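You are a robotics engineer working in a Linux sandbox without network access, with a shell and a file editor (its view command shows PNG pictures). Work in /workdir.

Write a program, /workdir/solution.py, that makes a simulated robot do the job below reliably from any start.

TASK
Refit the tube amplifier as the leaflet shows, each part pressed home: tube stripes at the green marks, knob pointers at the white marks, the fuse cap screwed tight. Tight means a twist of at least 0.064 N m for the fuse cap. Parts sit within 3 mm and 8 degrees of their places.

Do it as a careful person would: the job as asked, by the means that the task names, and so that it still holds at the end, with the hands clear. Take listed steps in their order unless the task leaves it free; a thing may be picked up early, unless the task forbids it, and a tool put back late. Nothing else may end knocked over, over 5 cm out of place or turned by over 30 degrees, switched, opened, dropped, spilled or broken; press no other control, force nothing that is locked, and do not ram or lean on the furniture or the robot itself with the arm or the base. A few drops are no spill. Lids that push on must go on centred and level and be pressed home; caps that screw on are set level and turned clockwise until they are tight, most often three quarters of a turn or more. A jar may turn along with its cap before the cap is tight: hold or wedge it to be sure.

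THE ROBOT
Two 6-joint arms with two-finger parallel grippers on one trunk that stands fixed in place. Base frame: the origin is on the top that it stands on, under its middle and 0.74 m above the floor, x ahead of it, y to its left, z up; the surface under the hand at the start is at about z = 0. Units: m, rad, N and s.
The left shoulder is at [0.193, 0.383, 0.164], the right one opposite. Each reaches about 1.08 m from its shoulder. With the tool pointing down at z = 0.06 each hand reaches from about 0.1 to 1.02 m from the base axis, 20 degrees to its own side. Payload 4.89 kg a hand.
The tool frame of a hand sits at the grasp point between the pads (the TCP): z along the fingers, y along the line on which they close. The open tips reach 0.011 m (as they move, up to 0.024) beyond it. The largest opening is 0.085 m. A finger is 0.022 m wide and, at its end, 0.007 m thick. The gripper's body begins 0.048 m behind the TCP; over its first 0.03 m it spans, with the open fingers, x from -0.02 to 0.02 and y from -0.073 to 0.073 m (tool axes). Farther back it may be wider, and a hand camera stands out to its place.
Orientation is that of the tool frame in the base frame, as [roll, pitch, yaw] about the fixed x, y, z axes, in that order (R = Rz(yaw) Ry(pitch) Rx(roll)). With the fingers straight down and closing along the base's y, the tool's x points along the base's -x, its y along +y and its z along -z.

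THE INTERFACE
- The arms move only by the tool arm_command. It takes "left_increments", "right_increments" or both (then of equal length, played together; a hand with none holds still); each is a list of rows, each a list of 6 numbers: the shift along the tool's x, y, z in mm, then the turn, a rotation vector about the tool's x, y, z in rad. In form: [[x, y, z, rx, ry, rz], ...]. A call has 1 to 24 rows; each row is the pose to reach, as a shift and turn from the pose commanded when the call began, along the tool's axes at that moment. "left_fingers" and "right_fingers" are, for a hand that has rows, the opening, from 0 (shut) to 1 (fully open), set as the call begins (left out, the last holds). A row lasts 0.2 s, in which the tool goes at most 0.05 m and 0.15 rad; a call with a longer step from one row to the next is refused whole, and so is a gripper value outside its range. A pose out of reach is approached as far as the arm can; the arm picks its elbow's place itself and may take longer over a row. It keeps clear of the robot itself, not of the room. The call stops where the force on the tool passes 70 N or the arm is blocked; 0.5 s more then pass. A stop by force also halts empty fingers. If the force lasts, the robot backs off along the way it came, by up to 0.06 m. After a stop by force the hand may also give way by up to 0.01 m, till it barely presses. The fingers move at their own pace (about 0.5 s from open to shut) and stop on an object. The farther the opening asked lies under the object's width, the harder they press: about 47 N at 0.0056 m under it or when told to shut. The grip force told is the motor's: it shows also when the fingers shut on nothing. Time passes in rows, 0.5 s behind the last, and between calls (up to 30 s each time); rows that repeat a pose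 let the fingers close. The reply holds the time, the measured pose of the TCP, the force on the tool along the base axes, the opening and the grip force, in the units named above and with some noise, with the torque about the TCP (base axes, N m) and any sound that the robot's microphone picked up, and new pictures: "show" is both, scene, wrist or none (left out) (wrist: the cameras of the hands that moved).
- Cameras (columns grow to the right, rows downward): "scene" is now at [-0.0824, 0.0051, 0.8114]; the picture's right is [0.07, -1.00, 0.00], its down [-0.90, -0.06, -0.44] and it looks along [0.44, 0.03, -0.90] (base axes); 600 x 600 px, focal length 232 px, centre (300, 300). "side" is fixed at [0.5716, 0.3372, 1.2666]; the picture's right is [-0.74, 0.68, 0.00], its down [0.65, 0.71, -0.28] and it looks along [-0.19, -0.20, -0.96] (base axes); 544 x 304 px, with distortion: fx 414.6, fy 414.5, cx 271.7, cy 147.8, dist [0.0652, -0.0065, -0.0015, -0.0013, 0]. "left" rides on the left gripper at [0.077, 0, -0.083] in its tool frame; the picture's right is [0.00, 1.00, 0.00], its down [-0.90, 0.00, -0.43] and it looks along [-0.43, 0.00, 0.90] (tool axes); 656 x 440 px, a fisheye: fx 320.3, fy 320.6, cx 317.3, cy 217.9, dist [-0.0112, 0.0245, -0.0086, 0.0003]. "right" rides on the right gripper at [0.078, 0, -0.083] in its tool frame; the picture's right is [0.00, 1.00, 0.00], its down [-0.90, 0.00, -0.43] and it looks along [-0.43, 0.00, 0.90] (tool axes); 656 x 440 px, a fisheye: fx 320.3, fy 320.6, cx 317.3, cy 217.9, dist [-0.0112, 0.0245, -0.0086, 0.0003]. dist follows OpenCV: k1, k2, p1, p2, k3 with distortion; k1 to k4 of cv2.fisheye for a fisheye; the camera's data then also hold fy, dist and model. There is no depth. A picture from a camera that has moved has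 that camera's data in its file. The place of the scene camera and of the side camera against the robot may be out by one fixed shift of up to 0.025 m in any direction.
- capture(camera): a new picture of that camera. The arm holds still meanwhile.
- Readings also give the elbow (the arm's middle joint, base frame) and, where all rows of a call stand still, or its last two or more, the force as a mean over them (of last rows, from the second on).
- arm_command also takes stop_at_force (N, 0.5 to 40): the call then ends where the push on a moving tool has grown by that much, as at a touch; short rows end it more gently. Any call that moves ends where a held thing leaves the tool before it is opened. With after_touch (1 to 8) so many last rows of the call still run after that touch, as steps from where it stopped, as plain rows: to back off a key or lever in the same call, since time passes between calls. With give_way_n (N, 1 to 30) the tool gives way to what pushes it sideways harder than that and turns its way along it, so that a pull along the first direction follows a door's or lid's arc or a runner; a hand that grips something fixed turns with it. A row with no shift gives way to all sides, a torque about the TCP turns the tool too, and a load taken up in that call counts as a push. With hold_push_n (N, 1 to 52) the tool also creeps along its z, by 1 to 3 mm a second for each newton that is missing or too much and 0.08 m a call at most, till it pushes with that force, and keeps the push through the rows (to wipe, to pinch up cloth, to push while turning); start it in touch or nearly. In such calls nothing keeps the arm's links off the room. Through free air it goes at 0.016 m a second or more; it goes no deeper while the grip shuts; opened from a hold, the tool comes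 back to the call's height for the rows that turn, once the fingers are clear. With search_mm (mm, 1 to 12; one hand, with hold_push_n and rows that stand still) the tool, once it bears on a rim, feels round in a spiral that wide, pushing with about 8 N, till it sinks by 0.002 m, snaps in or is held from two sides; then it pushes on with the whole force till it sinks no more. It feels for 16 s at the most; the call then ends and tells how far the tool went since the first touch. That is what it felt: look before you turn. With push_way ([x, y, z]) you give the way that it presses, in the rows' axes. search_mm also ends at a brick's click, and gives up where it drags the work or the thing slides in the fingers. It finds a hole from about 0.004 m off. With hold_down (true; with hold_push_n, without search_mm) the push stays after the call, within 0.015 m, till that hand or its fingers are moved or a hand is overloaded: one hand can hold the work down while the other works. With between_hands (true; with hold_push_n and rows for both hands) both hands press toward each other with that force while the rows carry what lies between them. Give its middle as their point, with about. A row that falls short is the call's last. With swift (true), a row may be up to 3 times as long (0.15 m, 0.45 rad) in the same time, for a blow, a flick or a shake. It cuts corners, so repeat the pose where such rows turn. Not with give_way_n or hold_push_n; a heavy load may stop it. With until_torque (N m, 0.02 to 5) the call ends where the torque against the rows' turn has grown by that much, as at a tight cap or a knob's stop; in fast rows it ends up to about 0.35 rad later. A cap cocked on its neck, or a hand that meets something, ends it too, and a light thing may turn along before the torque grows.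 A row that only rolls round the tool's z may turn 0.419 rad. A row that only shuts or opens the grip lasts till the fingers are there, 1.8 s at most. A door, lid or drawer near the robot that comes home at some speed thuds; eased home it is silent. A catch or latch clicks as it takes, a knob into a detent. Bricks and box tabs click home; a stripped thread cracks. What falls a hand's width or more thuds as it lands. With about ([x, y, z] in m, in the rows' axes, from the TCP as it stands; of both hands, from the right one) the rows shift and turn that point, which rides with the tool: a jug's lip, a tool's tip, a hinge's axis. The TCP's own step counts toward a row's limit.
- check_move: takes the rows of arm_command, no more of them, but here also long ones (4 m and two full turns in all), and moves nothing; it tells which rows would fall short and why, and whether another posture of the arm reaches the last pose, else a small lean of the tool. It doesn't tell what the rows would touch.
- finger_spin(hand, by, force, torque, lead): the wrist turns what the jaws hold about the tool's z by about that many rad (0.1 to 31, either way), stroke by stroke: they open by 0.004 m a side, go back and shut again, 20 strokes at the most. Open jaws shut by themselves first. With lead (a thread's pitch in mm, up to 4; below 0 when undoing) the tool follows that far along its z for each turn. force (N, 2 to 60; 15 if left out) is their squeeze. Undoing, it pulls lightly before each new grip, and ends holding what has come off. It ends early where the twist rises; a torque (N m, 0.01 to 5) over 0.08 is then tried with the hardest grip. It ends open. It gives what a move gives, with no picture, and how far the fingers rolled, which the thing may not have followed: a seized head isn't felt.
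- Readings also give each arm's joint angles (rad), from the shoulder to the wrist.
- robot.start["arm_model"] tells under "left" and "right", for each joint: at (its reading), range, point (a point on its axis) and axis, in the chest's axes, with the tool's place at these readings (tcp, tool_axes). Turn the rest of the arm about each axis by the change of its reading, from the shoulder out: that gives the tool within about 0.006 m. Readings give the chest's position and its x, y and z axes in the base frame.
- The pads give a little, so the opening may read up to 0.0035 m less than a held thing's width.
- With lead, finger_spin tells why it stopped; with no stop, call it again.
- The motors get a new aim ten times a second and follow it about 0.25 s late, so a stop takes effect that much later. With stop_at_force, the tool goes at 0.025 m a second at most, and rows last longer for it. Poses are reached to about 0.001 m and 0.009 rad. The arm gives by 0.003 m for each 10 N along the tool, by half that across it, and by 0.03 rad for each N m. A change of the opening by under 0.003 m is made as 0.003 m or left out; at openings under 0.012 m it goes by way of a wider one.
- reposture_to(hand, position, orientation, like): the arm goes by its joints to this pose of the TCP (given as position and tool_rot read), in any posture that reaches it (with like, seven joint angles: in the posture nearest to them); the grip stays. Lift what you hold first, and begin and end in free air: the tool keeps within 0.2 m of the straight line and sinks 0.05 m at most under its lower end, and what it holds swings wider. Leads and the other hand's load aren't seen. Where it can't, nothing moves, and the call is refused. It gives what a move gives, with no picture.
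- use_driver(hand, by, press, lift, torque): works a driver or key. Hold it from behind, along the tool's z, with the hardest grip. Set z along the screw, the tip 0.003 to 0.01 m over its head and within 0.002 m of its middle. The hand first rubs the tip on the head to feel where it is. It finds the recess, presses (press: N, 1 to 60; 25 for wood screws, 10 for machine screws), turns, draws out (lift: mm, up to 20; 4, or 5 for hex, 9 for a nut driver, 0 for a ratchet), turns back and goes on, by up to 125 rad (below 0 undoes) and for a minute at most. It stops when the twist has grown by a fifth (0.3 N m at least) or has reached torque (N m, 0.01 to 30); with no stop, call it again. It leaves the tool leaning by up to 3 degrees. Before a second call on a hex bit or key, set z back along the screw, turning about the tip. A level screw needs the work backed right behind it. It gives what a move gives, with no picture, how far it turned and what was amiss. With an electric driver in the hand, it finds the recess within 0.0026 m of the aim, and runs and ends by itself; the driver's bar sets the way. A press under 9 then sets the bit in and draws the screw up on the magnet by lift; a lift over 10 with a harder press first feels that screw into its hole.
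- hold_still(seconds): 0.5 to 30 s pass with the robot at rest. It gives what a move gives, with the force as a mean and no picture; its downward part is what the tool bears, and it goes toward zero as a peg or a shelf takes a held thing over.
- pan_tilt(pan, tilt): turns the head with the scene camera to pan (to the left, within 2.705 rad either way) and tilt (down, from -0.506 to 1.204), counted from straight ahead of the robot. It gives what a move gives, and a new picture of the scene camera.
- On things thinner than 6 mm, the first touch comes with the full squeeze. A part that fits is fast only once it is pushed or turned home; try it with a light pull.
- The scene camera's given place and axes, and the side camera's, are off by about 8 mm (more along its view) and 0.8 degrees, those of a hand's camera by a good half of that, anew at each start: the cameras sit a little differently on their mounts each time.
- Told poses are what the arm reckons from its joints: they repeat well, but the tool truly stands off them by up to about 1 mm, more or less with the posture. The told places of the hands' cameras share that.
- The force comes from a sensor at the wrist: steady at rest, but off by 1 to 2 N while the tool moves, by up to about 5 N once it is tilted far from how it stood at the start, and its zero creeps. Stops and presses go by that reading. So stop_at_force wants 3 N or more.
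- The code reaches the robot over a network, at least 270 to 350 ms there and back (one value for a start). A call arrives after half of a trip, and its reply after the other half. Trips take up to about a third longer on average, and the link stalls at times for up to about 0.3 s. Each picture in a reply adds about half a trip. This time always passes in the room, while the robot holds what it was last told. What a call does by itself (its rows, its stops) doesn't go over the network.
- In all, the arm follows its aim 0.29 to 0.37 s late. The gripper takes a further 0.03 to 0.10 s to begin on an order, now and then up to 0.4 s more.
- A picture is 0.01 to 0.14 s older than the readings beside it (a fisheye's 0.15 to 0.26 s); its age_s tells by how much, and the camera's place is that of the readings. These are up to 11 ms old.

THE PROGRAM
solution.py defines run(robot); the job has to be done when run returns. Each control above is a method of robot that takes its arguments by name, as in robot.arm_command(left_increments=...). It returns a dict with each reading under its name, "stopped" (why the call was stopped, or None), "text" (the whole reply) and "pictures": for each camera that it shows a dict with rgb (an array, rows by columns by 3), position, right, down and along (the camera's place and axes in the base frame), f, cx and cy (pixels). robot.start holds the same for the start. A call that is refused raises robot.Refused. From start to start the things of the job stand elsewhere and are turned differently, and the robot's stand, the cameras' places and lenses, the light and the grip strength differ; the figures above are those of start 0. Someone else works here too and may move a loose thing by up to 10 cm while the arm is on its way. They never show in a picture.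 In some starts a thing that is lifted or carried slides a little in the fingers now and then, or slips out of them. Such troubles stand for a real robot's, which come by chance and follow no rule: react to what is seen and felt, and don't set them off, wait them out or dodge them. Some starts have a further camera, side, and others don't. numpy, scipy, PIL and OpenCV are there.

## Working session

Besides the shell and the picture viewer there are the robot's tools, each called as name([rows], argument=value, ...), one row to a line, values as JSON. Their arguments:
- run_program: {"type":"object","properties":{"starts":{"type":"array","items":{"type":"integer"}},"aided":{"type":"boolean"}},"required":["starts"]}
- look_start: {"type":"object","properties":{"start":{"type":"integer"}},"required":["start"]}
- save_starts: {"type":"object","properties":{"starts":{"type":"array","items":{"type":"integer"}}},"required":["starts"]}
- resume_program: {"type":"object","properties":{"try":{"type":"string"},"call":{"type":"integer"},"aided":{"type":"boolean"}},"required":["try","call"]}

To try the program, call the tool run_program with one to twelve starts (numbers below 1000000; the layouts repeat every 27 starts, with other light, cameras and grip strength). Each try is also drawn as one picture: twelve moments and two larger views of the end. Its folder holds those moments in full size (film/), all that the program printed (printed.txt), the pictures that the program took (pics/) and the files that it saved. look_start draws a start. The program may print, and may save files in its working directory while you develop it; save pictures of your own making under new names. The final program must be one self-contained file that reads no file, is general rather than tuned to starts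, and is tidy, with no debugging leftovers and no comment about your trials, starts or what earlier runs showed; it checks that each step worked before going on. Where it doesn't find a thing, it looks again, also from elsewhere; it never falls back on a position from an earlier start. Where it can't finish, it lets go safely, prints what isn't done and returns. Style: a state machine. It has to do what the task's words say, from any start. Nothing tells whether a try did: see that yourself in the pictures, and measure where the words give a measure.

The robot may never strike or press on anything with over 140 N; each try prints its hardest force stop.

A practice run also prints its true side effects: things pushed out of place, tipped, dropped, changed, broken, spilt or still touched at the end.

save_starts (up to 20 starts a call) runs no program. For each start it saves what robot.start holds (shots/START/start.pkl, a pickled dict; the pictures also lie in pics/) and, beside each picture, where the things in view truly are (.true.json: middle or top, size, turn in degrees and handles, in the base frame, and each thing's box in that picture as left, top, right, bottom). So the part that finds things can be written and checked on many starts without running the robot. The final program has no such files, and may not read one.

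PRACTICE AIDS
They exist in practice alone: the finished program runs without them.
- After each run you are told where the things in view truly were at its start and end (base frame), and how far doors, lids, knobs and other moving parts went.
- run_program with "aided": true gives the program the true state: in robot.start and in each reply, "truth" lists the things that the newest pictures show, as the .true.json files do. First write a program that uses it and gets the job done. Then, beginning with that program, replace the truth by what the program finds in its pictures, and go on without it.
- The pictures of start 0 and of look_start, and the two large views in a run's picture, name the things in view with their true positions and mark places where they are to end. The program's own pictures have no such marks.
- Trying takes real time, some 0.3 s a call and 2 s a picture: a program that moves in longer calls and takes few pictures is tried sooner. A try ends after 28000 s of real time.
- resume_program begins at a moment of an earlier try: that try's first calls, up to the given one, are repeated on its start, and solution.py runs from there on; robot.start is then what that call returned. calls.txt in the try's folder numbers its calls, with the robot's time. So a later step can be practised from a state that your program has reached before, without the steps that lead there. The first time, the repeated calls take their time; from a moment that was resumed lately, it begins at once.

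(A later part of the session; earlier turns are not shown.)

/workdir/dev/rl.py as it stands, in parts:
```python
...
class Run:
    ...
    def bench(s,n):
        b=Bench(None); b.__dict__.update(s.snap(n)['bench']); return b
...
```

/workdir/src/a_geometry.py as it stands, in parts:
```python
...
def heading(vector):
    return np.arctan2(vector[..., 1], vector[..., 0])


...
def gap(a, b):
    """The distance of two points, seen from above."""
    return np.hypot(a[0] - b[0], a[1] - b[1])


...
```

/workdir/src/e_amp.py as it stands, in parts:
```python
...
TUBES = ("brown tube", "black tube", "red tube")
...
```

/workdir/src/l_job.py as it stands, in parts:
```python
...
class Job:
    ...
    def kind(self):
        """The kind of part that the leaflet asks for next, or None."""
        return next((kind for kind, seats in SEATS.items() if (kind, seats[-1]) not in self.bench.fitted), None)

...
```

```bash
cd /workdir; for r in runs/024*; do echo "== $r $(for s in SURVEY NUDGE PASS_OVER SET_DOWN TAMP RECOVER; do echo -n "$s $(grep -c " $s " $r/log.txt) "; done) $(stat -c %y $r/log.txt | cut -c12-16)"; grep '!!' $r/log.txt | grep -v 'is fitted' | cut -c4-150 | uniq -c; done
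```

```text
== runs/024_start55 SURVEY 1 NUDGE 0 PASS_OVER 25 SET_DOWN 1 TAMP 4 RECOVER 0  16:50
      1 The fuse cap takes a twist of 0.22 N m after 720 degrees.
      1 The amplifier is refitted.
== runs/024_start59 SURVEY 1 NUDGE 0 PASS_OVER 14 SET_DOWN 0 TAMP 5 RECOVER 0  16:42
      1 The fuse cap takes a twist of 0.50 N m after 733 degrees.
      1 The amplifier is refitted.
== runs/024_start61 SURVEY 1 NUDGE 0 PASS_OVER 10 SET_DOWN 0 TAMP 3 RECOVER 0  16:31
      1 The fuse cap takes a twist of 0.44 N m after 720 degrees.
      1 The amplifier is refitted.
== runs/024_start63 SURVEY 2 NUDGE 0 PASS_OVER 19 SET_DOWN 2 TAMP 2 RECOVER 0  17:01
      1 The fuse cap takes a twist of 0.44 N m after 733 degrees.
      1 The amplifier is refitted.
== runs/024_start65 SURVEY 4 NUDGE 0 PASS_OVER 20 SET_DOWN 3 TAMP 3 RECOVER 1  17:15
      1 Setback: the left arm fell short of [0.151 0.116 0.05 ].
      1 The fuse cap takes a twist of 0.31 N m after 720 degrees.
      1 The amplifier is refitted.
== runs/024_start70 SURVEY 1 NUDGE 0 PASS_OVER 11 SET_DOWN 1 TAMP 5 RECOVER 1  16:41
      1 Setback: the right arm fell short of [0.126 0.172 0.082].
      1 The fuse cap takes a twist of 0.11 N m after 707 degrees.
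      1 The amplifier is refitted.
== runs/024_start71 SURVEY 1 NUDGE 0 PASS_OVER 15 SET_DOWN 1 TAMP 4 RECOVER 0  16:42
      1 The fuse cap takes a twist of 0.23 N m after 733 degrees.
      1 The amplifier is refitted.
== runs/024_start72 SURVEY 1 NUDGE 0 PASS_OVER 21 SET_DOWN 0 TAMP 4 RECOVER 0  16:50
      1 The fuse cap takes a twist of 0.21 N m after 733 degrees.
      1 The amplifier is refitted.
== runs/024_start73 SURVEY 1 NUDGE 0 PASS_OVER 14 SET_DOWN 1 TAMP 4 RECOVER 0  16:41
      1 The fuse cap takes a twist of 0.27 N m after 747 degrees.
      1 The amplifier is refitted.
== runs/024_start75 SURVEY 1 NUDGE 0 PASS_OVER 16 SET_DOWN 1 TAMP 3 RECOVER 0  16:48
      1 The fuse cap takes a twist of 0.24 N m after 720 degrees.
      1 The amplifier is refitted.
== runs/024_start76 SURVEY 1 NUDGE 0 PASS_OVER 8 SET_DOWN 0 TAMP 0 RECOVER 0  17:27
      1 Not fitted: shield can, shield can, fuse, fuse cap, knob, knob, knob, knob.
== runs/024_start78 SURVEY 9 NUDGE 0 PASS_OVER 12 SET_DOWN 0 TAMP 0 RECOVER 0  16:34
      1 Not fitted: black tube, red tube, red tube, red tube, shield can, shield can, shield can, fuse, fuse cap, knob, knob, knob, knob.
```

```bash
cd /workdir; echo 76; n=$(grep -n 'A shield can is fitted' runs/024_start76/log.txt | head -1 | cut -d: -f1); sed -n "$((n)),$((n+28))p" runs/024_start76/log.txt | cut -c1-170; tail -12 runs/024_start76/log.txt | cut -c1-170; echo; echo 78;  n=$(grep -n 'A black tube is fitted' runs/024_start78/log.txt | tail -1 | cut -d: -f1); sed -n "$((n)),$((n+50))p" runs/024_start78/log.txt | cut -c1-190
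```

```text
76
!! A shield can is fitted.
#392 t1082 cpu209 CHOOSE shield can 11
#392 t1082 cpu210 INSPECT shield can 11 (534.3 -89.1 19.4)
   #396 sight r True d(-0.1 -0.5 0.1) s0.49 ax-32.0
   #399 sight r True d(-0.4 0.5 1.0) s0.36 ax-31.9 c0.20
#399 t1103 cpu211 PICK shield can 11
   #402 sight r True d(0.2 0.1 0.0) s0.36 ax148.1 c-0.20
#402 t1108 cpu212 PICK shield can 11
   #407 sight r True d(0.3 -0.6 -1.0) s0.39 ax-32.0 c0.20
#407 t1121 cpu213 PICK shield can 11
   #412 sight r True d(-0.3 0.7 1.1) s0.34 ax148.1 c-0.20
#412 t1135 cpu214 PICK shield can 11
   #417 sight r True d(0.3 -0.8 -0.9) s0.38 ax-31.9 c0.20
#417 t1148 cpu215 PICK shield can 11
   #422 sight r True d(-0.4 0.6 1.1) s0.34 ax148.4 c-0.20
#422 t1161 cpu216 PICK shield can 11
   #427 sight r True d(0.4 -0.6 -1.0) s0.39 ax-31.9 c0.20
#427 t1174 cpu217 PICK shield can 11
   #432 sight r True d(-0.4 0.5 1.1) s0.35 ax148.4 c-0.20
#432 t1188 cpu218 PICK shield can 11
   #437 sight r True d(0.3 -0.6 -1.0) s0.42 ax-31.9 c0.20
#437 t1201 cpu219 PICK shield can 11
   #442 sight r True d(-0.4 0.5 1.0) s0.35 ax148.3 c-0.20
#442 t1214 cpu220 PICK shield can 11
   #447 sight r True d(0.4 -0.5 -0.9) s0.42 ax-31.9 c0.20
#447 t1227 cpu221 PICK shield can 11
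   #452 sight r True d(-0.3 0.5 1.0) s0.35 ax148.3 c-0.20
#452 t1241 cpu222 PICK shield can 11
   #457 sight r True d(0.4 -0.5 -0.9) s0.42 ax-31.8 c0.20
   #1112 sight r True d(0.1 0.1 0.0) s0.30 ax148.0 c-0.20
#1112 t3141 cpu508 PICK shield can 11
   #1117 sight r True d(-0.1 -0.1 -0.0) s0.33 ax-31.8 c0.20
#1117 t3155 cpu510 PICK shield can 11
   #1122 sight r True d(0.1 0.1 0.0) s0.30 ax148.0 c-0.20
#1122 t3170 cpu513 PICK shield can 11
   #1127 sight r True d(-0.1 -0.1 -0.0) s0.33 ax-31.8 c0.20
#1127 t3185 cpu515 PICK shield can 11
   #1132 sight r True d(0.1 0.1 0.0) s0.30 ax148.0 c-0.20
#1132 t3199 cpu517 PICK shield can 11
   #1137 sight r True d(0.2 -0.9 -0.0) s0.37 ax-31.9 c0.20
!! Not fitted: shield can, shield can, fuse, fuse cap, knob, knob, knob, knob.

78
!! A black tube is fitted.
#323 t908 cpu139 CHOOSE black tube 6
#323 t908 cpu139 SURVEY black tube 6
   locate n118 d(-0.1 -0.2 0.0) a-0.01
   missing [('black tube', 1)] mem565 now171
#379 t1040 cpu166 CHOOSE black tube 6
#379 t1040 cpu166 SURVEY black tube 6
   locate n121 d(0.1 0.0 0.0) a0.00
   missing [('black tube', 1)] mem569 now172
#434 t1190 cpu194 CHOOSE black tube 6
#434 t1190 cpu194 SURVEY black tube 6
   locate n124 d(0.1 -0.1 0.0) a-0.01
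   missing [('black tube', 1)] mem569 now173
#492 t1349 cpu240 CHOOSE black tube 6
#492 t1349 cpu240 SURVEY black tube 6
   locate n108 d(-0.1 0.0 0.0) a0.02
   missing [('black tube', 1)] mem569 now174
#548 t1508 cpu285 CHOOSE black tube 6
#548 t1508 cpu285 SURVEY black tube 6
   locate n112 d(0.1 -0.0 0.0) a-0.01
   missing [('black tube', 1)] mem569 now175
#605 t1670 cpu329 CHOOSE black tube 6
#605 t1670 cpu329 SURVEY black tube 6
   locate n108 d(0.0 0.1 0.0) a0.01
   missing [('black tube', 1)] mem571 now176
#662 t1830 cpu373 CHOOSE black tube 6
#662 t1830 cpu373 SURVEY black tube 6
   locate n118 d(-0.1 -0.1 0.0) a0.00
   missing [('black tube', 1)] mem574 now178
#720 t1993 cpu402 CHOOSE black tube 6
#720 t1993 cpu402 SURVEY black tube 6
   locate n111 d(-0.0 -0.0 0.0) a0.02
   missing [('black tube', 1)] mem574 now179
!! Not fitted: black tube, red tube, red tube, red tube, shield can, shield can, shield can, fuse, fuse cap, knob, knob, knob, knob.
```

```bash
cd /workdir; awk '/CHOOSE red tube 7/{f=1} /CHOOSE shield can 10/{f=0} f' runs/024_start71/log.txt | cut -c1-200 | grep -v 'locate\|depth\|CHOOSE\|RELEASE\|ENTER\|PRESS\|ASSESS'
```

```text
#342 t920 cpu172 INSPECT red tube 7 (276.9 310.2 41.6)
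   #345 sight l True d(0.2 -0.8 0.0) s0.34 ax0.0 mark-172.1 z0.00
#345 t955 cpu172 PICK red tube 7
   #348 sight l True d(-0.0 0.0 0.0) s0.35 ax0.0 mark-172.1 z0.00
   #352 measure l foot(0.0 0.1 66.8) d(-0.2 0.1 -0.5) ax(0.5 10.5 -999.9) s0.35 mark[1.   0.01 0.  ] world-172.6
#352 t967 cpu174 ALIGN red tube 7
   #357 measure l foot(0.3 0.3 66.3) d(0.3 0.1 -0.5) ax(1.9 9.4 -1000.0) s0.35 mark[1. 0. 0.] world-179.6
   #359 l {'stop_at_force': 5} (304.5 81.6 125.9) F[-0.2, 0.4, 0.5] Tz0.05 w26.5 ['touch']
   #360 l {'hold_push_n': 25} (304.6 81.6 124.5) F[-4.6, 4.1, 21.8] Tz0.01 w26.5 ['heard: snap']
!! A red tube is fitted.
#362 t989 cpu190 INSPECT red tube 8 (343.4 244.7 41.6)
   #364 sight l True d(0.2 -1.8 0.0) s0.39 ax0.0 mark143.5 z0.00
#364 t1008 cpu191 PICK red tube 8
   #367 sight l True d(-0.1 0.0 0.0) s0.38 ax0.0 mark144.8 z0.00
   #371 measure l foot(0.6 0.6 67.3) d(0.4 0.6 -0.9) ax(-1.7 1.4 -1000.0) s0.38 mark[ 1.   -0.01 -0.  ] world144.6
#371 t1020 cpu192 ALIGN red tube 8
   #376 measure l foot(0.6 0.9 67.2) d(-0.0 0.3 -0.1) ax(0.6 -1.7 -1000.0) s0.38 mark[ 1.   -0.03  0.  ] world-178.9
   #378 l {'stop_at_force': 5} (304.8 -0.8 126.7) F[-0.7, 0.3, 1.0] Tz0.02 w26.7 ['touch']
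   #379 l {'hold_push_n': 25} (304.8 -0.3 125.2) F[-1.8, 6.1, 23.0] Tz-0.02 w26.7 ['heard: snap']
!! A red tube is fitted.
#381 t1042 cpu199 INSPECT red tube 9 (341.9 375.3 41.6)
   #383 sight l True d(1.5 -0.2 0.0) s0.40 ax0.0 mark-153.6 z0.00
#383 t1053 cpu199 PICK red tube 9
   #386 sight l True d(0.0 0.1 0.0) s0.38 ax0.0 mark-155.4 z0.00
   #390 measure l foot(0.6 0.2 68.3) d(0.3 0.2 -0.5) ax(-7.4 8.4 -999.9) s0.38 mark[ 1.    0.03 -0.01] world-155.5
#390 t1065 cpu200 ALIGN red tube 9
   #395 measure l foot(0.8 0.5 67.6) d(0.2 0.2 -0.6) ax(-4.5 6.2 -1000.0) s0.38 mark[ 1.    0.03 -0.  ] world-179.8
   #397 l {'stop_at_force': 5} (305.1 -82.3 127.0) F[-0.6, 0.1, 0.7] Tz0.03 w26.7 ['touch']
   #398 l {'hold_push_n': 25} (304.8 -82.5 125.7) F[-5.3, 5.1, 22.0] Tz0.04 w26.7 ['heard: snap']
!! A red tube is fitted.
```

```bash
cd /workdir; awk '/CHOOSE shield can 10/{f=1} /CHOOSE shield can 11/{f=0} f' runs/024_start71/log.txt | cut -c1-200 | grep -v 'CHOOSE\|RELEASE\|ASSESS'; echo; head -3 runs/024_start78/log.txt;  awk '/CHOOSE black tube 3/{f=1} /SURVEY black tube 6/{f=0} f' runs/024_start78/log.txt | cut -c1-170 | grep -v 'locate\|depth\|CHOOSE\|RELEASE\|ENTER\|PRESS\|ASSESS\|stop_at\|hold_push'; sed -n '/^def end_evidence/,$p;' src/f_fit.py | head -5; sed -n 285,367p src/f_fit.py
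```

```text
#400 t1088 cpu201 INSPECT shield can 10 (445.2 -456.4 19.0)
   #405 sight r True d(-0.9 0.0 0.2) s0.36 ax138.6 c0.37
#405 t1103 cpu202 PICK shield can 10
   #408 sight r True d(0.5 -0.8 -0.1) s0.33 ax138.7 c0.62
#411 t1116 cpu202 PASS_OVER shield can 10
   #415 measure r foot(28.4 -0.3 6.9) d(0.0 -0.3 0.4) ax(-1000.0 -0.0 -8.2) s0.33 c1.77
   #421 measure l foot(0.5 0.4 76.2) d(0.2 0.4 -0.8) ax(3.2 2.7 -1000.0) s0.33 c2.47
#421 t1140 cpu205 ALIGN shield can 10
   locate n4 d(-0.1 -0.4 0.0) a0.03
   locate n4 d(-0.1 0.3 0.0) a-0.01
   #427 measure l foot(0.5 0.6 76.2) d(0.0 0.1 0.0) ax(2.3 1.0 -1000.0) s0.33 c3.15
#427 t1155 cpu206 ENTER shield can 10
   #430 l {'stop_at_force': 5} (304.6 82.1 134.7) F[-0.7, 0.1, 0.1] Tz0.03 w37.7 ['touch']
   depth 12.6
#430 t1165 cpu206 PRESS shield can 10
   #431 l {'hold_push_n': 25} (304.7 82.0 133.4) F[-5.8, 0.7, 23.9] Tz0.05 w37.7 ['heard: snap']
   depth 13.9
!! A shield can is fitted.

#0 t0 cpu0 CHOOSE brown tube 0
#0 t0 cpu0 SURVEY brown tube 0
   #15 l {} (134.8 876.3 409.6) F[0.5, 0.5, 1.1] Tz0.01 w85.1 ['the left upper arm leant on something, up to 20 N']
#144 t386 cpu66 INSPECT black tube 3 (536.6 399.8 15.2)
   #147 sight l True d(0.7 0.5 0.2) s0.48 ax6.2
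   #150 sight l True d(0.1 -1.0 0.5) s0.47 ax9.0 mark99.7 z-0.36
#150 t410 cpu67 PICK black tube 3
   #153 sight l True d(0.1 0.2 -0.5) s0.47 ax8.1 mark99.7 z-0.36
#156 t426 cpu68 PASS_OVER black tube 3
   #160 measure l foot(43.0 -0.1 7.3) d(1.1 -0.1 -1.9) ax(-999.2 -0.0 39.9) s0.47 mark[0.04 0.93 0.36] world-13.7
   #166 measure r foot(0.0 -0.2 87.2) d(0.2 -0.2 -1.5) ax(1.0 13.0 -999.9) s0.47 mark[ 1.   -0.09 -0.  ] world-10.8
#166 t452 cpu70 ALIGN black tube 3
   #173 measure r foot(0.0 -0.3 86.8) d(0.0 -0.1 -0.4) ax(5.1 15.3 -999.9) s0.47 mark[ 1.   -0.08  0.  ] world179.2
!! A black tube is fitted.
#178 t484 cpu86 INSPECT black tube 4 (497.1 283.7 15.3)
   #184 sight l True d(0.5 -0.4 0.1) s0.51 ax-114.9
   #188 sight l True d(-0.4 0.2 0.1) s0.48 ax-112.5
#188 t523 cpu87 PICK black tube 4
   #191 sight l True d(0.2 -0.2 0.1) s0.47 ax-113.1
#194 t543 cpu88 PASS_OVER black tube 4
   #198 measure l foot(42.4 0.0 9.0) d(0.8 0.0 -1.4) ax(-1000.0 -0.0 7.3) s0.47
   #205 measure r foot(0.5 0.5 86.4) d(-0.2 0.5 -1.6) ax(-21.4 4.4 -999.8) s0.39
#205 t572 cpu89 PASS_OVER black tube 4
   #211 measure r foot(0.6 0.3 86.6) d(0.0 -0.1 0.1) ax(-23.0 5.4 -999.7) s0.39
#216 t604 cpu90 PASS_OVER black tube 4
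   #219 measure l foot(42.6 -0.1 6.4) d(0.5 -0.1 0.2) ax(-1000.0 -0.0 0.1) s0.39
   #225 measure r foot(-0.7 0.5 87.2) d(-0.3 0.5 -0.5) ax(4.9 2.9 -1000.0) s0.39
#225 t622 cpu93 PASS_OVER black tube 4
   #230 measure r foot(-0.6 0.2 87.6) d(0.1 -0.3 0.4) ax(-4.2 6.4 -1000.0) s0.39
#235 t651 cpu94 PASS_OVER black tube 4
   #238 measure l foot(43.1 -0.2 6.4) d(1.1 -0.2 -0.1) ax(-1000.0 -0.0 -9.9) s0.39
   #245 measure r foot(-0.6 -0.2 86.7) d(-0.1 -0.2 -1.3) ax(-3.7 14.2 -999.9) s0.39 mark[ 1.   -0.06 -0.  ] world54.5
#245 t674 cpu96 ALIGN black tube 4
   #251 measure r foot(-0.7 -0.0 86.4) d(-0.1 0.2 -0.3) ax(-0.9 12.2 -999.9) s0.39 mark[ 1.   -0.06 -0.  ] world-179.9
!! A black tube is fitted.
#256 t704 cpu113 INSPECT black tube 5 (323.2 351.9 54.6)
   #260 sight l True d(1.2 -1.3 0.0) s0.27 ax0.0
   #262 sight l True d(-0.3 -0.0 0.0) s0.23 ax0.0
   #265 sight l True d(-0.5 -0.4 0.0) s0.24 ax0.0
#265 t746 cpu115 PICK black tube 5
   #268 sight l True d(0.7 0.2 0.0) s0.24 ax0.0
   #272 measure l foot(-0.8 0.5 88.0) d(-0.5 0.5 -0.2) ax(1.5 -3.3 -1000.0) s0.24
#272 t776 cpu130 PASS_OVER black tube 5
   #276 measure l foot(-0.3 -0.0 88.3) d(0.5 -0.5 0.4) ax(-8.5 1.9 -1000.0) s0.24
#281 t802 cpu131 PASS_OVER black tube 5
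   #284 measure r foot(42.2 0.4 7.3) d(0.2 0.4 0.3) ax(-999.9 -0.0 -12.6) s0.24
   #291 measure l foot(-1.0 0.1 88.0) d(-0.8 0.1 -0.5) ax(-0.7 4.0 -1000.0) s0.24
#291 t823 cpu134 PASS_OVER black tube 5
   #297 measure l foot(-1.1 -0.1 88.2) d(-0.0 -0.2 0.2) ax(-3.0 5.7 -1000.0) s0.24
#302 t856 cpu135 PASS_OVER black tube 5
   #305 measure r foot(43.7 0.2 5.8) d(1.1 0.2 -0.5) ax(-1000.0 -0.0 -1.7) s0.24
   #311 measure l foot(-0.7 -0.1 87.3) d(-0.7 -0.1 -0.7) ax(4.4 2.6 -1000.0) s0.24 mark[0.76 0.65 0.  ] world-41.1
#311 t874 cpu138 ALIGN black tube 5
   #318 measure l foot(-0.7 0.0 87.1) d(0.0 0.1 -0.2) ax(5.6 2.2 -1000.0) s0.24 mark[0.77 0.64 0.01] world-179.1
!! A black tube is fitted.
    return Frame(frame.origin + offsets * (1, 1, 0), frame.angle + offsets[2]), best


def read_stripe(part, view, in_sight):
    """A tube with what this view shows of its white stripe.

    Where the base mirrors the lamps overhead it tells nothing, since a glint looks much like a stripe."""
    shape, axes = part.shape, frame_about(part.axis, view.place - part.middle)
    angles, base = np.radians(np.arange(-120, 121)), shape.colours.index("glass")
    line = np.linspace(shape.corners[base - 1] + 2.5 * MM * Z, shape.corners[base] - 2.5 * MM * Z, 8)
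    points, sides = part.middle + spun(line[:, None], angles) @ axes.T, level(angles) @ axes.T
    rays = unit(view.place - points)
    slant = (sides * rays).sum(-1)
    seen = view.shows(points) & in_sight(points.reshape(-1, 3), view.place).reshape(8, -1)
    seen &= (slant > 0.12) & (2 * slant * sides[:, 2] - rays[..., 2] < 0.3)
    light = np.ma.masked_array(view.sample(view.tint, points)[..., 1:].sum(-1), ~seen | (seen.sum(0) < 3))
    profile = np.ma.median(light, 0).filled(np.nan)
    mean = np.convolve(profile, np.ones(9) / 9, "same")
    rise = mean[20:-20] - np.maximum(mean[4:-36], mean[36:-4])
    if not (rise > STRIPE_CONTRAST).any():
        blank = sides[20:-20][np.isfinite(rise)][5:-5:5]
        refuted = part.mark is not None and (blank @ part.mark > 0.97).sum() > 4
        return replace(part, mark=None if refuted else part.mark, blank=np.vstack([part.blank, blank]))
    best = 20 + np.nanargmax(rise)
    window = slice(best - 16, best + 17)
    excess = np.nan_to_num(profile[window] - mean[best] + 0.7 * np.nanmax(rise)).clip(1e-9)
    return replace(part, mark=axes @ level(np.average(angles[window], weights=excess)))


def read_pointer(part, view):
    """A knob with the direction of the dark bar on its top."""
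    def darkness(angle):
        way = axes @ level(angle)
        strip = grid(part.at(part.shape.length) + 5.5 * MM * way, np.cross(part.axis, way), way, 5 * MM, 3.5 * MM, step)
        light = ndimage.gaussian_filter(view.sample(view.tint, strip)[..., 2], 1.5)
        return np.minimum(light[:, :-20], light[:, 20:]) - light[:, 10:-10]

    axes, step = frame_about(part.axis), 0.2 * MM
    angle = max(np.radians(np.arange(0, 360, 6)), key=lambda angle: darkness(angle).mean(0).max())
    for _ in range(2):
        dark = darkness(angle)
        if dark.mean(0).max() < POINTER_CONTRAST:
            return part
        weights = (dark - 0.5 * dark.max(1, keepdims=True)).clip(1e-9)
        middles = weights @ np.arange(dark.shape[1]) / weights.sum(1)
        angle += np.arctan(np.polyfit(np.arange(len(dark)), middles, 1, w=dark.max(1).clip(1e-3))[0])
    return replace(part, mark=axes @ level(angle))


def topness(kind, view, end, axes):
    """From 1 where an end looks like a top to -1 where it looks like a foot.

    The top of a can has a small hole and its foot is wide open; only the foot of a capacitor is blue, only the top of the cap red."""
    circle = level(np.linspace(0, 2 * np.pi, 24, endpoint=False)) @ axes.T
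    if kind == "fuse cap":
        return np.tanh(6 * (np.median(view.sample(view.tint, end + 2 * MM * circle)[:, 0]) - TOP_REDNESS))
    if kind == "capacitor":
        return np.tanh(5 * (FOOT_BLUENESS - np.median(view.sample(view.tint, end + 4 * MM * circle) @ (-1, 1, -0.3))))
    middles = end + np.array(list(product(np.arange(-3, 3.1, 0.5), np.arange(-1, 1.1, 0.5)))) @ axes.T[:2] * MM
    rings = view.sample(view.tint, middles[:, None, None] + np.array([2.5, 5.8, 9.8, 13])[:, None, None] * MM * circle)
    inner, rim, outer = np.median(np.linalg.norm(np.diff(rings, axis=1) / (0.1, 0.1, 0.3), axis=-1), -1).T
    return np.tanh(2 * ((rim - (inner + outer) / 2).max() - HOLE_CONTRAST))


def read_end(part, view, in_sight):
    """A part with what this view shows of its nearer end, its axis reversed if the views so far call for it."""
    side = np.sign((view.place - part.middle) @ part.axis)
    end, axes = part.middle + side * part.shape.length / 2 * part.axis, frame_about(part.axis, view.place - part.middle)
    slant, face = unit(view.place - end) @ part.axis, end + 7 * MM * np.vstack([axes.T[:2], -axes.T[:2]])
    if side * slant < 0.3 or not (view.shows(face) & in_sight(face, view.place)).all():
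        return part
    part = replace(part, certainty=part.certainty + slant * topness(part.kind, view, end, axes))
    return part if part.certainty >= 0 else part.reversed()


def read_details(part, view, in_sight=always):
    """The part with what this view shows of its stripe, its pointer or its ends."""
    if part.kind in TUBES:
        return read_stripe(part, view, in_sight)
    if part.kind in TWO_ENDED:
        return read_end(part, view, in_sight)
    faces_camera = unit(view.place - part.at(part.shape.length)) @ part.axis > 0.4
    return read_pointer(part, view) if part.kind == "knob" and faces_camera else part
```

```bash
cd /workdir; grep -H 'leant\|leaned\|struck\|knock\|heard: [^s]' runs/019*/log.txt runs/02*/log.txt | cut -c1-220 | head -20; cd dev; cat > t73.py <<'E'
from rl import *
for name in ('024_start78','024_start72'):
    R=Run(name)
    for n in range(12,19):
        nm,kw,r,_=R.calls[n]
        if 'clock' in r: print(name,n,[k for k in kw],r['left_joint angles'],r.get('chest position'),r['text'].count('leant'))
print(R.calls[15][2]['text'])
for s in range(27):
    b=bench(s); o=[(p.kind[:3],int(gap(p.middle,(0.06,0.42))*1000),int(np.degrees(heading(p.middle-(0.06,0.42,0))))) for p in b.loose if p.is_upright and p.kind in TUBES[:2] and gap(p.middle,(0.06,0.42))<0.26]
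    if o: print(s,o)
import glob
print([pickle.load(open(f,'rb'))['chest position'] for f in sorted(glob.glob('/workdir/shots/*/start.pkl'))][:30])
E
python t73.py
```

```text
runs/019_start4/log.txt:   #277 l {} (143.5 142.6 161.9) F[1.1, 0.1, 0.2] Tz0.1 w29.2 ['the left upper arm leant on something, up to 14 N']
runs/020_start37/log.txt:   #15 l {} (135.2 877.4 412.8) F[1.3, -0.6, 0.2] Tz-0.02 w85.2 ['the left upper arm leant on something, up to 29 N']
runs/020_start41/log.txt:   #16 l {} (134.9 876.5 409.9) F[1.2, -0.1, -0.1] Tz0.0 w85.1 ['the left upper arm leant on something, up to 22 N']
runs/020_start53/log.txt:   #15 l {} (134.7 877.5 411.8) F[0.6, 0.1, -0.4] Tz0.0 w85.0 ['the left upper arm leant on something, up to 16 N']
runs/020_start53/log.txt:   #16 r {'right_fingers': 1.0} (119.3 179.1 279.2) F[0.4, -0.4, 0.6] Tz-0.03 w85.0 ['the left upper arm leant on something, up to 6 N']
runs/020_start53/log.txt:   #18 r {'right_fingers': 1.0} (200.5 -166.8 300.6) F[0.3, 0.2, -0.4] Tz-0.02 w85.0 ['the left upper arm leant on something, up to 4 N']
runs/020_start53/log.txt:   #25 r {'right_fingers': 1.0} (309.7 -339.6 320.1) F[1.3, -0.4, 1.1] Tz-0.02 w85.0 ['the left upper arm leant on something, up to 5 N']
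runs/020_start53/log.txt:   #909 r {} (323.8 -61.9 214.1) F[0.4, 0.0, -0.1] Tz0.01 w0.0 ['heard: thud', 'stopped in row 7 (right hand): the held thing left the tool; the commanded pose is now the measured one']
runs/021_start41/log.txt:   #16 l {} (134.2 877.0 409.9) F[0.6, 0.0, 0.3] Tz0.0 w85.1 ['the left upper arm leant on something, up to 15 N']
runs/021_start41/log.txt:   #120 r {'right_fingers': 0.48117647058823526} (355.6 -310.1 124.5) F[-1.5, -0.3, 0.1] Tz0.05 w41.2 ['heard: thud']
runs/021_start41/log.txt:   #125 l {} (-151.5 879.7 330.4) F[0.7, 0.6, -0.6] Tz0.0 w85.1 ['the left upper arm leant on something, up to 13 N']
runs/021_start47/log.txt:   #307 l {'left_fingers': 0.5929411764705882} (387.7 230.2 196.1) F[0.2, 0.7, -0.6] Tz-0.08 w50.7 ['heard: thud']
runs/021_start50/log.txt:   #96 r {'right_fingers': 0.5035294117647059} (180.9 -169.3 124.8) F[-0.8, 0.6, 0.9] Tz0.06 w42.6 ['heard: thud']
runs/021_start53/log.txt:   #15 l {} (134.2 876.8 413.2) F[0.5, 0.4, 0.1] Tz0.0 w85.0 ['the left upper arm leant on something, up to 14 N']
runs/021_start53/log.txt:   #25 r {'right_fingers': 1.0} (310.0 -339.7 320.5) F[1.3, -0.5, 1.1] Tz-0.01 w85.0 ['the left upper arm leant on something, up to 5 N']
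runs/021_start53/log.txt:   #60 l {} (-222.5 846.5 345.1) F[0.6, 0.2, -0.1] Tz-0.01 w85.0 ['the left upper arm leant on something, up to 26 N']
runs/021_start53/log.txt:   #217 r {'right_fingers': 0.49176470588235294} (304.1 -210.9 112.6) F[0.2, 1.7, -0.2] Tz-0.1 w41.7 ['heard: thud']
runs/022_start41/log.txt:   #16 l {} (135.0 877.7 411.8) F[0.7, 0.0, 0.1] Tz0.0 w85.1 ['the left upper arm leant on something, up to 26 N']
runs/022_start41/log.txt:   #97 l {} (-379.6 771.4 371.9) F[1.7, -0.9, 0.0] Tz0.01 w42.5 ['the left upper arm leant on something, up to 35 N']
runs/022_start41/log.txt:   #110 l {'left_fingers': 0.5378106111005088} (329.3 562.4 215.2) F[0.8, -0.3, 0.8] Tz0.0 w45.5 ['the left upper arm leant on something, up to 31 N']
024_start78 13 ['right_increments', 'right_fingers'] [-0.899, -0.25, 0.0, 1.649, 1.4, 1.576, 0.0] [0.0, -0.0002, 0.164] 0
024_start78 15 ['left_increments'] [-1.703, -0.101, 0.0, 1.504, 1.4, 1.567, 0.002] [0.0, -0.0002, 0.164] 1
024_start78 16 ['right_increments', 'right_fingers'] [-1.703, -0.101, 0.0, 1.504, 1.4, 1.569, 0.002] [0.0, -0.0002, 0.164] 0
024_start78 18 ['right_increments', 'right_fingers'] [-1.703, -0.101, 0.0, 1.504, 1.4, 1.569, 0.002] [0.0, -0.0002, 0.164] 0
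024_start72 13 ['right_increments', 'right_fingers'] [-0.902, -0.25, 0.0, 1.651, 1.4, 1.567, -0.007] [0.0, -0.0, 0.164] 0
024_start72 15 ['left_increments'] [-1.703, -0.105, 0.0, 1.501, 1.4, 1.573, -0.002] [0.0, -0.0, 0.164] 1
024_start72 16 ['right_increments', 'right_fingers'] [-1.703, -0.105, 0.0, 1.501, 1.4, 1.571, -0.002] [0.0, -0.0, 0.164] 0
024_start72 18 ['right_increments', 'right_fingers'] [-1.703, -0.105, 0.0, 1.501, 1.4, 1.571, -0.002] [0.0, -0.0, 0.164] 0
clock: 30.3
left_position: [0.134, 0.8766, 0.4124]
left_tool_rot: [3.14, 0.003, -1.438]
left_ft_force: [0.2, -0.5, -0.1]
left_wrist_torque: [0.09, 0.02, -0.04]
left_grip_width: 0.0851
left_grasp_force: 0.1
left_joint angles: [-1.703, -0.105, 0.0, 1.501, 1.4, 1.573, -0.002]
left_elbow: [0.0728, 0.3769, 0.587]
right_position: [0.2602, -0.1399, 0.3001]
right_tool_rot: [-3.14, -0.143, -3.14]
right_ft_force: [0.7, 0.5, -1.0]
right_wrist_torque: [-0.07, 0.13, 0.02]
right_grip_width: 0.0851
right_grasp_force: 0.0
right_joint angles: [0.499, -0.363, 0.0, 1.957, 1.468, 1.503, 0.492]
right_elbow: [-0.0761, -0.4861, 0.561]
left joints allow a turn about the tool's z of: [2.967, -2.967]
the left upper arm leant on something, up to 38 N
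chest position: [0.0, -0.0, 0.164]
chest axes: [[1.0, 0.0001, 0.0], [-0.0001, 1.0, 0.0], [0.0, 0.0, 1.0]]
head pan, tilt: [0.044, 1.119]
0 [('bla', 210, 9)]
5 [('bla', 252, -14)]
9 [('bla', 224, 2)]
10 [('bla', 184, -5)]
13 [('bla', 210, 29), ('bla', 236, 6)]
14 [('bla', 187, 14), ('bla', 245, -5)]
18 [('bla', 174, -4), ('bla', 255, -16)]
19 [('bla', 217, -10)]
24 [('bla', 189, -4)]
25 [('bla', 244, -39)]
26 [('bla', 193, 20), ('bla', 224, -4)]
[[0.0, 0.0, 0.1638], [-0.0001, 0.0001, 0.1639], [-0.0001, 0.0001, 0.1641], [0.0001, -0.0001, 0.164], [0.0001, -0.0001, 0.1638], [-0.0001, 0.0, 0.1639], [0.0, -0.0, 0.1638], [0.0001, -0.0001, 0.164], [0.0, -0.0001, 0.164], [-0.0, -0.0001, 0.164], [0.0001, -0.0003, 0.1643], [0.0, 0.0002, 0.1641], [0.0001, 0.0, 0.164], [-0.0001, 0.0, 0.1641], [-0.0001, 0.0, 0.164], [-0.0, 0.0001, 0.1639], [0.0001, 0.0, 0.1639], [-0.0001, 0.0001, 0.1638], [-0.0, 0.0001, 0.1641], [0.0, -0.0, 0.1641], [0.0001, 0.0002, 0.1641], [0.0001, -0.0001, 0.1641], [0.0, 0.0, 0.1641], [-0.0, 0.0001, 0.1637], [0.0, -0.0001, 0.164], [-0.0, 0.0, 0.1642], [-0.0002, -0.0001, 0.1638]]
```

View /workdir/runs/024_start78/film.png

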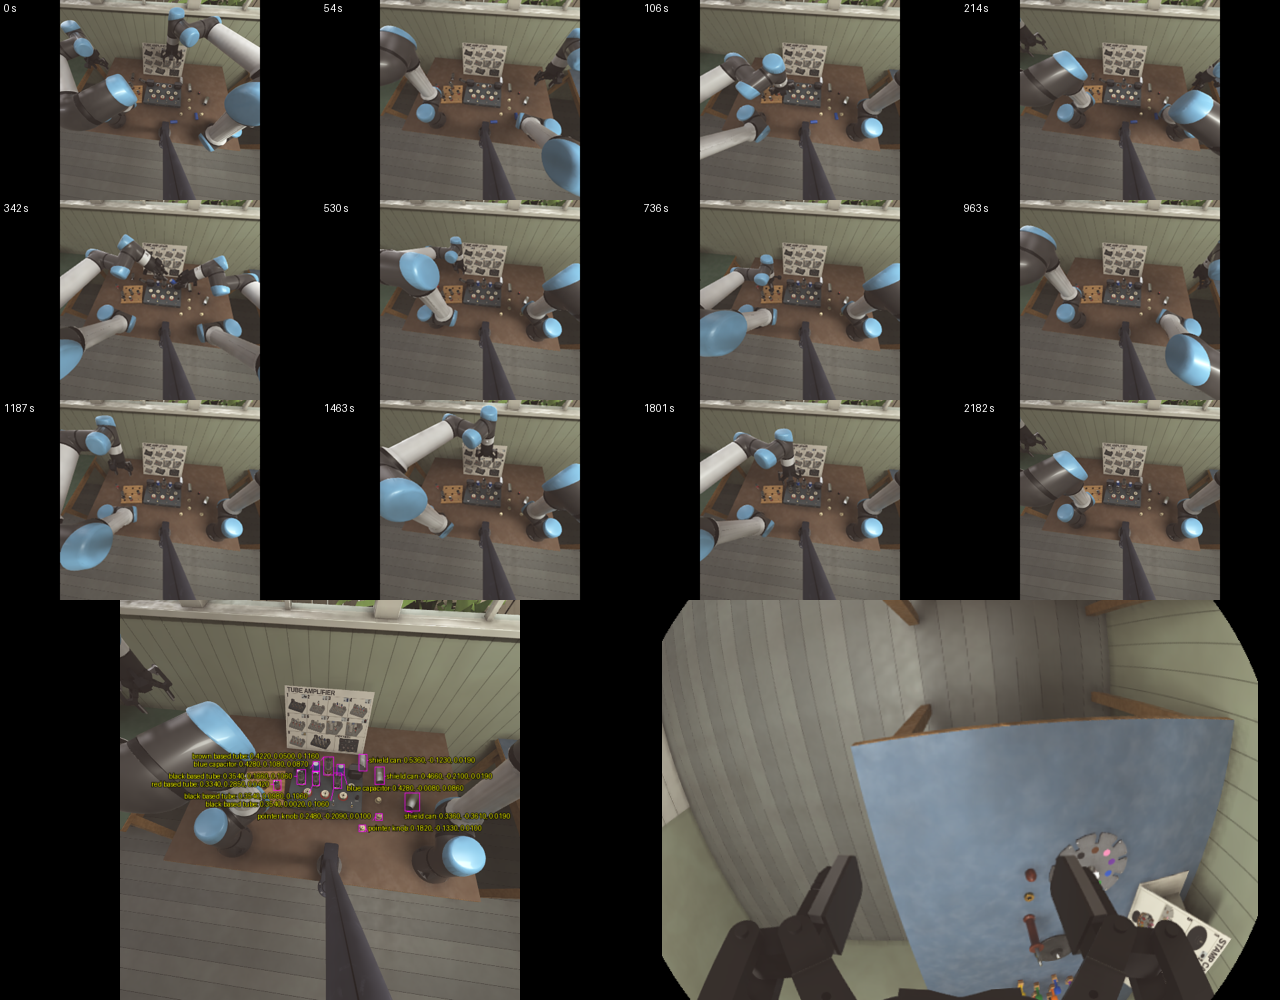

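```bash
cd /workdir/dev; cat > t74.py <<'E'
from rl import *
import re
for d in sorted(glob.glob('/workdir/runs/019*')+glob.glob('/workdir/runs/02[0-4]*')):
    name=os.path.basename(d); s=int(name.split('start')[1])%27
    R=Run(name); b=bench(s)
    near=[p for p in b.loose if p.is_upright and p.kind in TUBES[:2] and gap(p.middle,(0.06,0.42))<0.215]
    ev=[]; prev=np.array([-1.3,-0.216]); lo=0; gone=None
    for n,(nm,kw,r,_) in sorted(R.calls.items()):
        if 'clock' not in r: continue
        q=np.array(r['left_joint angles'][:2])
        if near and gone is None and r['left_grip_width']<0.04 and gap(r['left_position'],near[0].middle)<0.02: gone=n
        if near and gone is None and gap(r['right_position'],near[0].middle)<0.02 and r['right_grip_width']<0.04: gone=n
        m=re.findall(r'the (.*) leant on something, up to (\d+)',r['text'])
        if m: ev.append((n,m[0][0][:9],int(m[0][1]),*prev.round(2).tolist(),*q.round(2).tolist()))
        elif gone is None and not ev: lo=min(lo,q[0])
        elif gone is None and near and min(prev[0],q[0])<-1.0 and abs(prev[0]-q[0])>0.02: ev.append((n,'free',0,*prev.round(2).tolist(),*q.round(2).tolist()))
        prev=q
    if ev or near: print(name,s,[(int(gap(p.middle,(0.06,0.42))*1000),round(-np.pi/2-heading(p.middle-(0.06,0.42,0)),2).item()) for p in near],'lo',lo,'gone',gone,ev[:7])
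E
python t74.py
```

```text
019_start0 0 [(210, -1.73)] lo -0.906 gone 240 []
019_start13 13 [(210, -2.08)] lo -1.061 gone 297 []
019_start4 4 [] lo -2.803 gone None [(277, 'left uppe', 14, -1.53, -0.11, 0.78, 0.01)]
020_start37 10 [(184, -1.48)] lo -0.902 gone None [(15, 'left uppe', 29, -0.9, -0.25, -1.7, -0.1), (30, 'free', 0, -1.7, -0.1, 0.19, 0.05), (180, 'free', 0, -0.9, -0.25, -1.7, -0.1), (194, 'free', 0, -1.7, -0.1, 0.18, 0.1), (301, 'free', 0, -0.0, -0.41, -1.23, -0.54), (302, 'free', 0, -1.23, -0.54, -1.65, -0.49), (304, 'free', 0, -1.65, -0.49, -0.74, -0.22)]
020_start41 14 [(187, -1.82)] lo -1.243 gone 261 [(16, 'left uppe', 22, -0.9, -0.25, -1.7, -0.1), (31, 'free', 0, -1.7, -0.1, 0.18, 0.06)]
020_start53 26 [(193, -1.93)] lo -0.901 gone 359 [(15, 'left uppe', 16, -0.9, -0.25, -1.7, -0.1), (16, 'left uppe', 6, -1.7, -0.1, -1.7, -0.1), (18, 'left uppe', 4, -1.7, -0.1, -1.7, -0.1), (25, 'left uppe', 5, -1.7, -0.1, -1.7, -0.1), (30, 'free', 0, -1.7, -0.1, 0.18, 0.05)]
021_start41 14 [(187, -1.82)] lo -1.243 gone None [(16, 'left uppe', 15, -0.9, -0.25, -1.7, -0.1), (31, 'free', 0, -1.7, -0.1, 0.18, 0.06), (125, 'left uppe', 13, -0.16, -0.4, -2.26, 0.04), (126, 'free', 0, -2.26, 0.04, -2.8, 0.14), (138, 'free', 0, -2.8, 0.14, -0.89, -0.6), (225, 'free', 0, -0.9, -0.25, -1.7, -0.1), (239, 'free', 0, -1.7, -0.1, 0.18, 0.1)]
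021_start53 26 [(193, -1.93)] lo -0.902 gone None [(15, 'left uppe', 14, -0.9, -0.25, -1.7, -0.1), (25, 'left uppe', 5, -1.7, -0.1, -1.7, -0.1), (30, 'free', 0, -1.7, -0.1, 0.18, 0.05), (60, 'left uppe', 26, -0.3, -0.58, -2.41, 0.04), (61, 'free', 0, -2.41, 0.04, -2.8, 0.15), (184, 'free', 0, -2.8, 0.15, -1.16, 0.28), (185, 'free', 0, -1.16, 0.28, 0.29, 0.44)]
022_start41 14 [(187, -1.82)] lo -1.243 gone None [(16, 'left uppe', 26, -0.9, -0.25, -1.7, -0.1), (31, 'free', 0, -1.7, -0.1, 0.18, 0.06), (97, 'left uppe', 35, -0.9, -0.25, -2.71, 0.13), (98, 'free', 0, -2.71, 0.13, -2.8, 0.15), (110, 'left uppe', 31, -2.8, 0.15, -0.94, -0.52), (134, 'free', 0, -0.9, -0.25, -1.7, -0.1), (148, 'free', 0, -1.7, -0.1, 0.18, 0.1)]
022_start50 23 [] lo -1.705 gone None [(796, 'left fore', 54, 1.06, 0.81, 1.06, 0.85), (797, 'left fore', 6, 1.06, 0.85, 1.06, 0.85), (798, 'left fore', 5, 1.06, 0.85, 1.04, 0.75)]
022_start53 26 [(193, -1.93)] lo -0.899 gone None [(15, 'left uppe', 12, -0.9, -0.25, -1.7, -0.1), (16, 'left uppe', 6, -1.7, -0.1, -1.7, -0.1), (25, 'left uppe', 5, -1.7, -0.1, -1.7, -0.1), (30, 'free', 0, -1.7, -0.1, 0.18, 0.06), (99, 'left uppe', 24, -0.89, -0.25, -2.7, 0.13), (100, 'free', 0, -2.7, 0.13, -2.8, 0.15), (111, 'free', 0, -2.8, 0.15, -0.96, -0.56)]
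024_start72 18 [(174, -1.5)] lo -0.902 gone None [(15, 'left uppe', 38, -0.9, -0.25, -1.7, -0.1), (30, 'free', 0, -1.7, -0.1, 0.18, 0.05), (186, 'free', 0, -0.06, -0.51, -1.18, -0.57), (187, 'free', 0, -1.18, -0.57, -1.54, -0.43), (189, 'free', 0, -1.54, -0.43, -0.74, -0.2), (456, 'free', 0, -0.28, -0.79, -2.42, 0.0), (457, 'free', 0, -2.42, 0.0, -2.8, 0.15)]
024_start78 24 [(189, -1.49)] lo -0.899 gone None [(15, 'left uppe', 20, -0.9, -0.25, -1.7, -0.1), (30, 'free', 0, -1.7, -0.1, 0.18, 0.05), (339, 'free', 0, -0.9, -0.25, -1.7, -0.1), (353, 'free', 0, -1.7, -0.1, 0.18, 0.1), (394, 'free', 0, -0.9, -0.25, -1.7, -0.09), (408, 'free', 0, -1.7, -0.09, 0.18, 0.06), (450, 'free', 0, -0.9, -0.25, -1.7, -0.1)]
```

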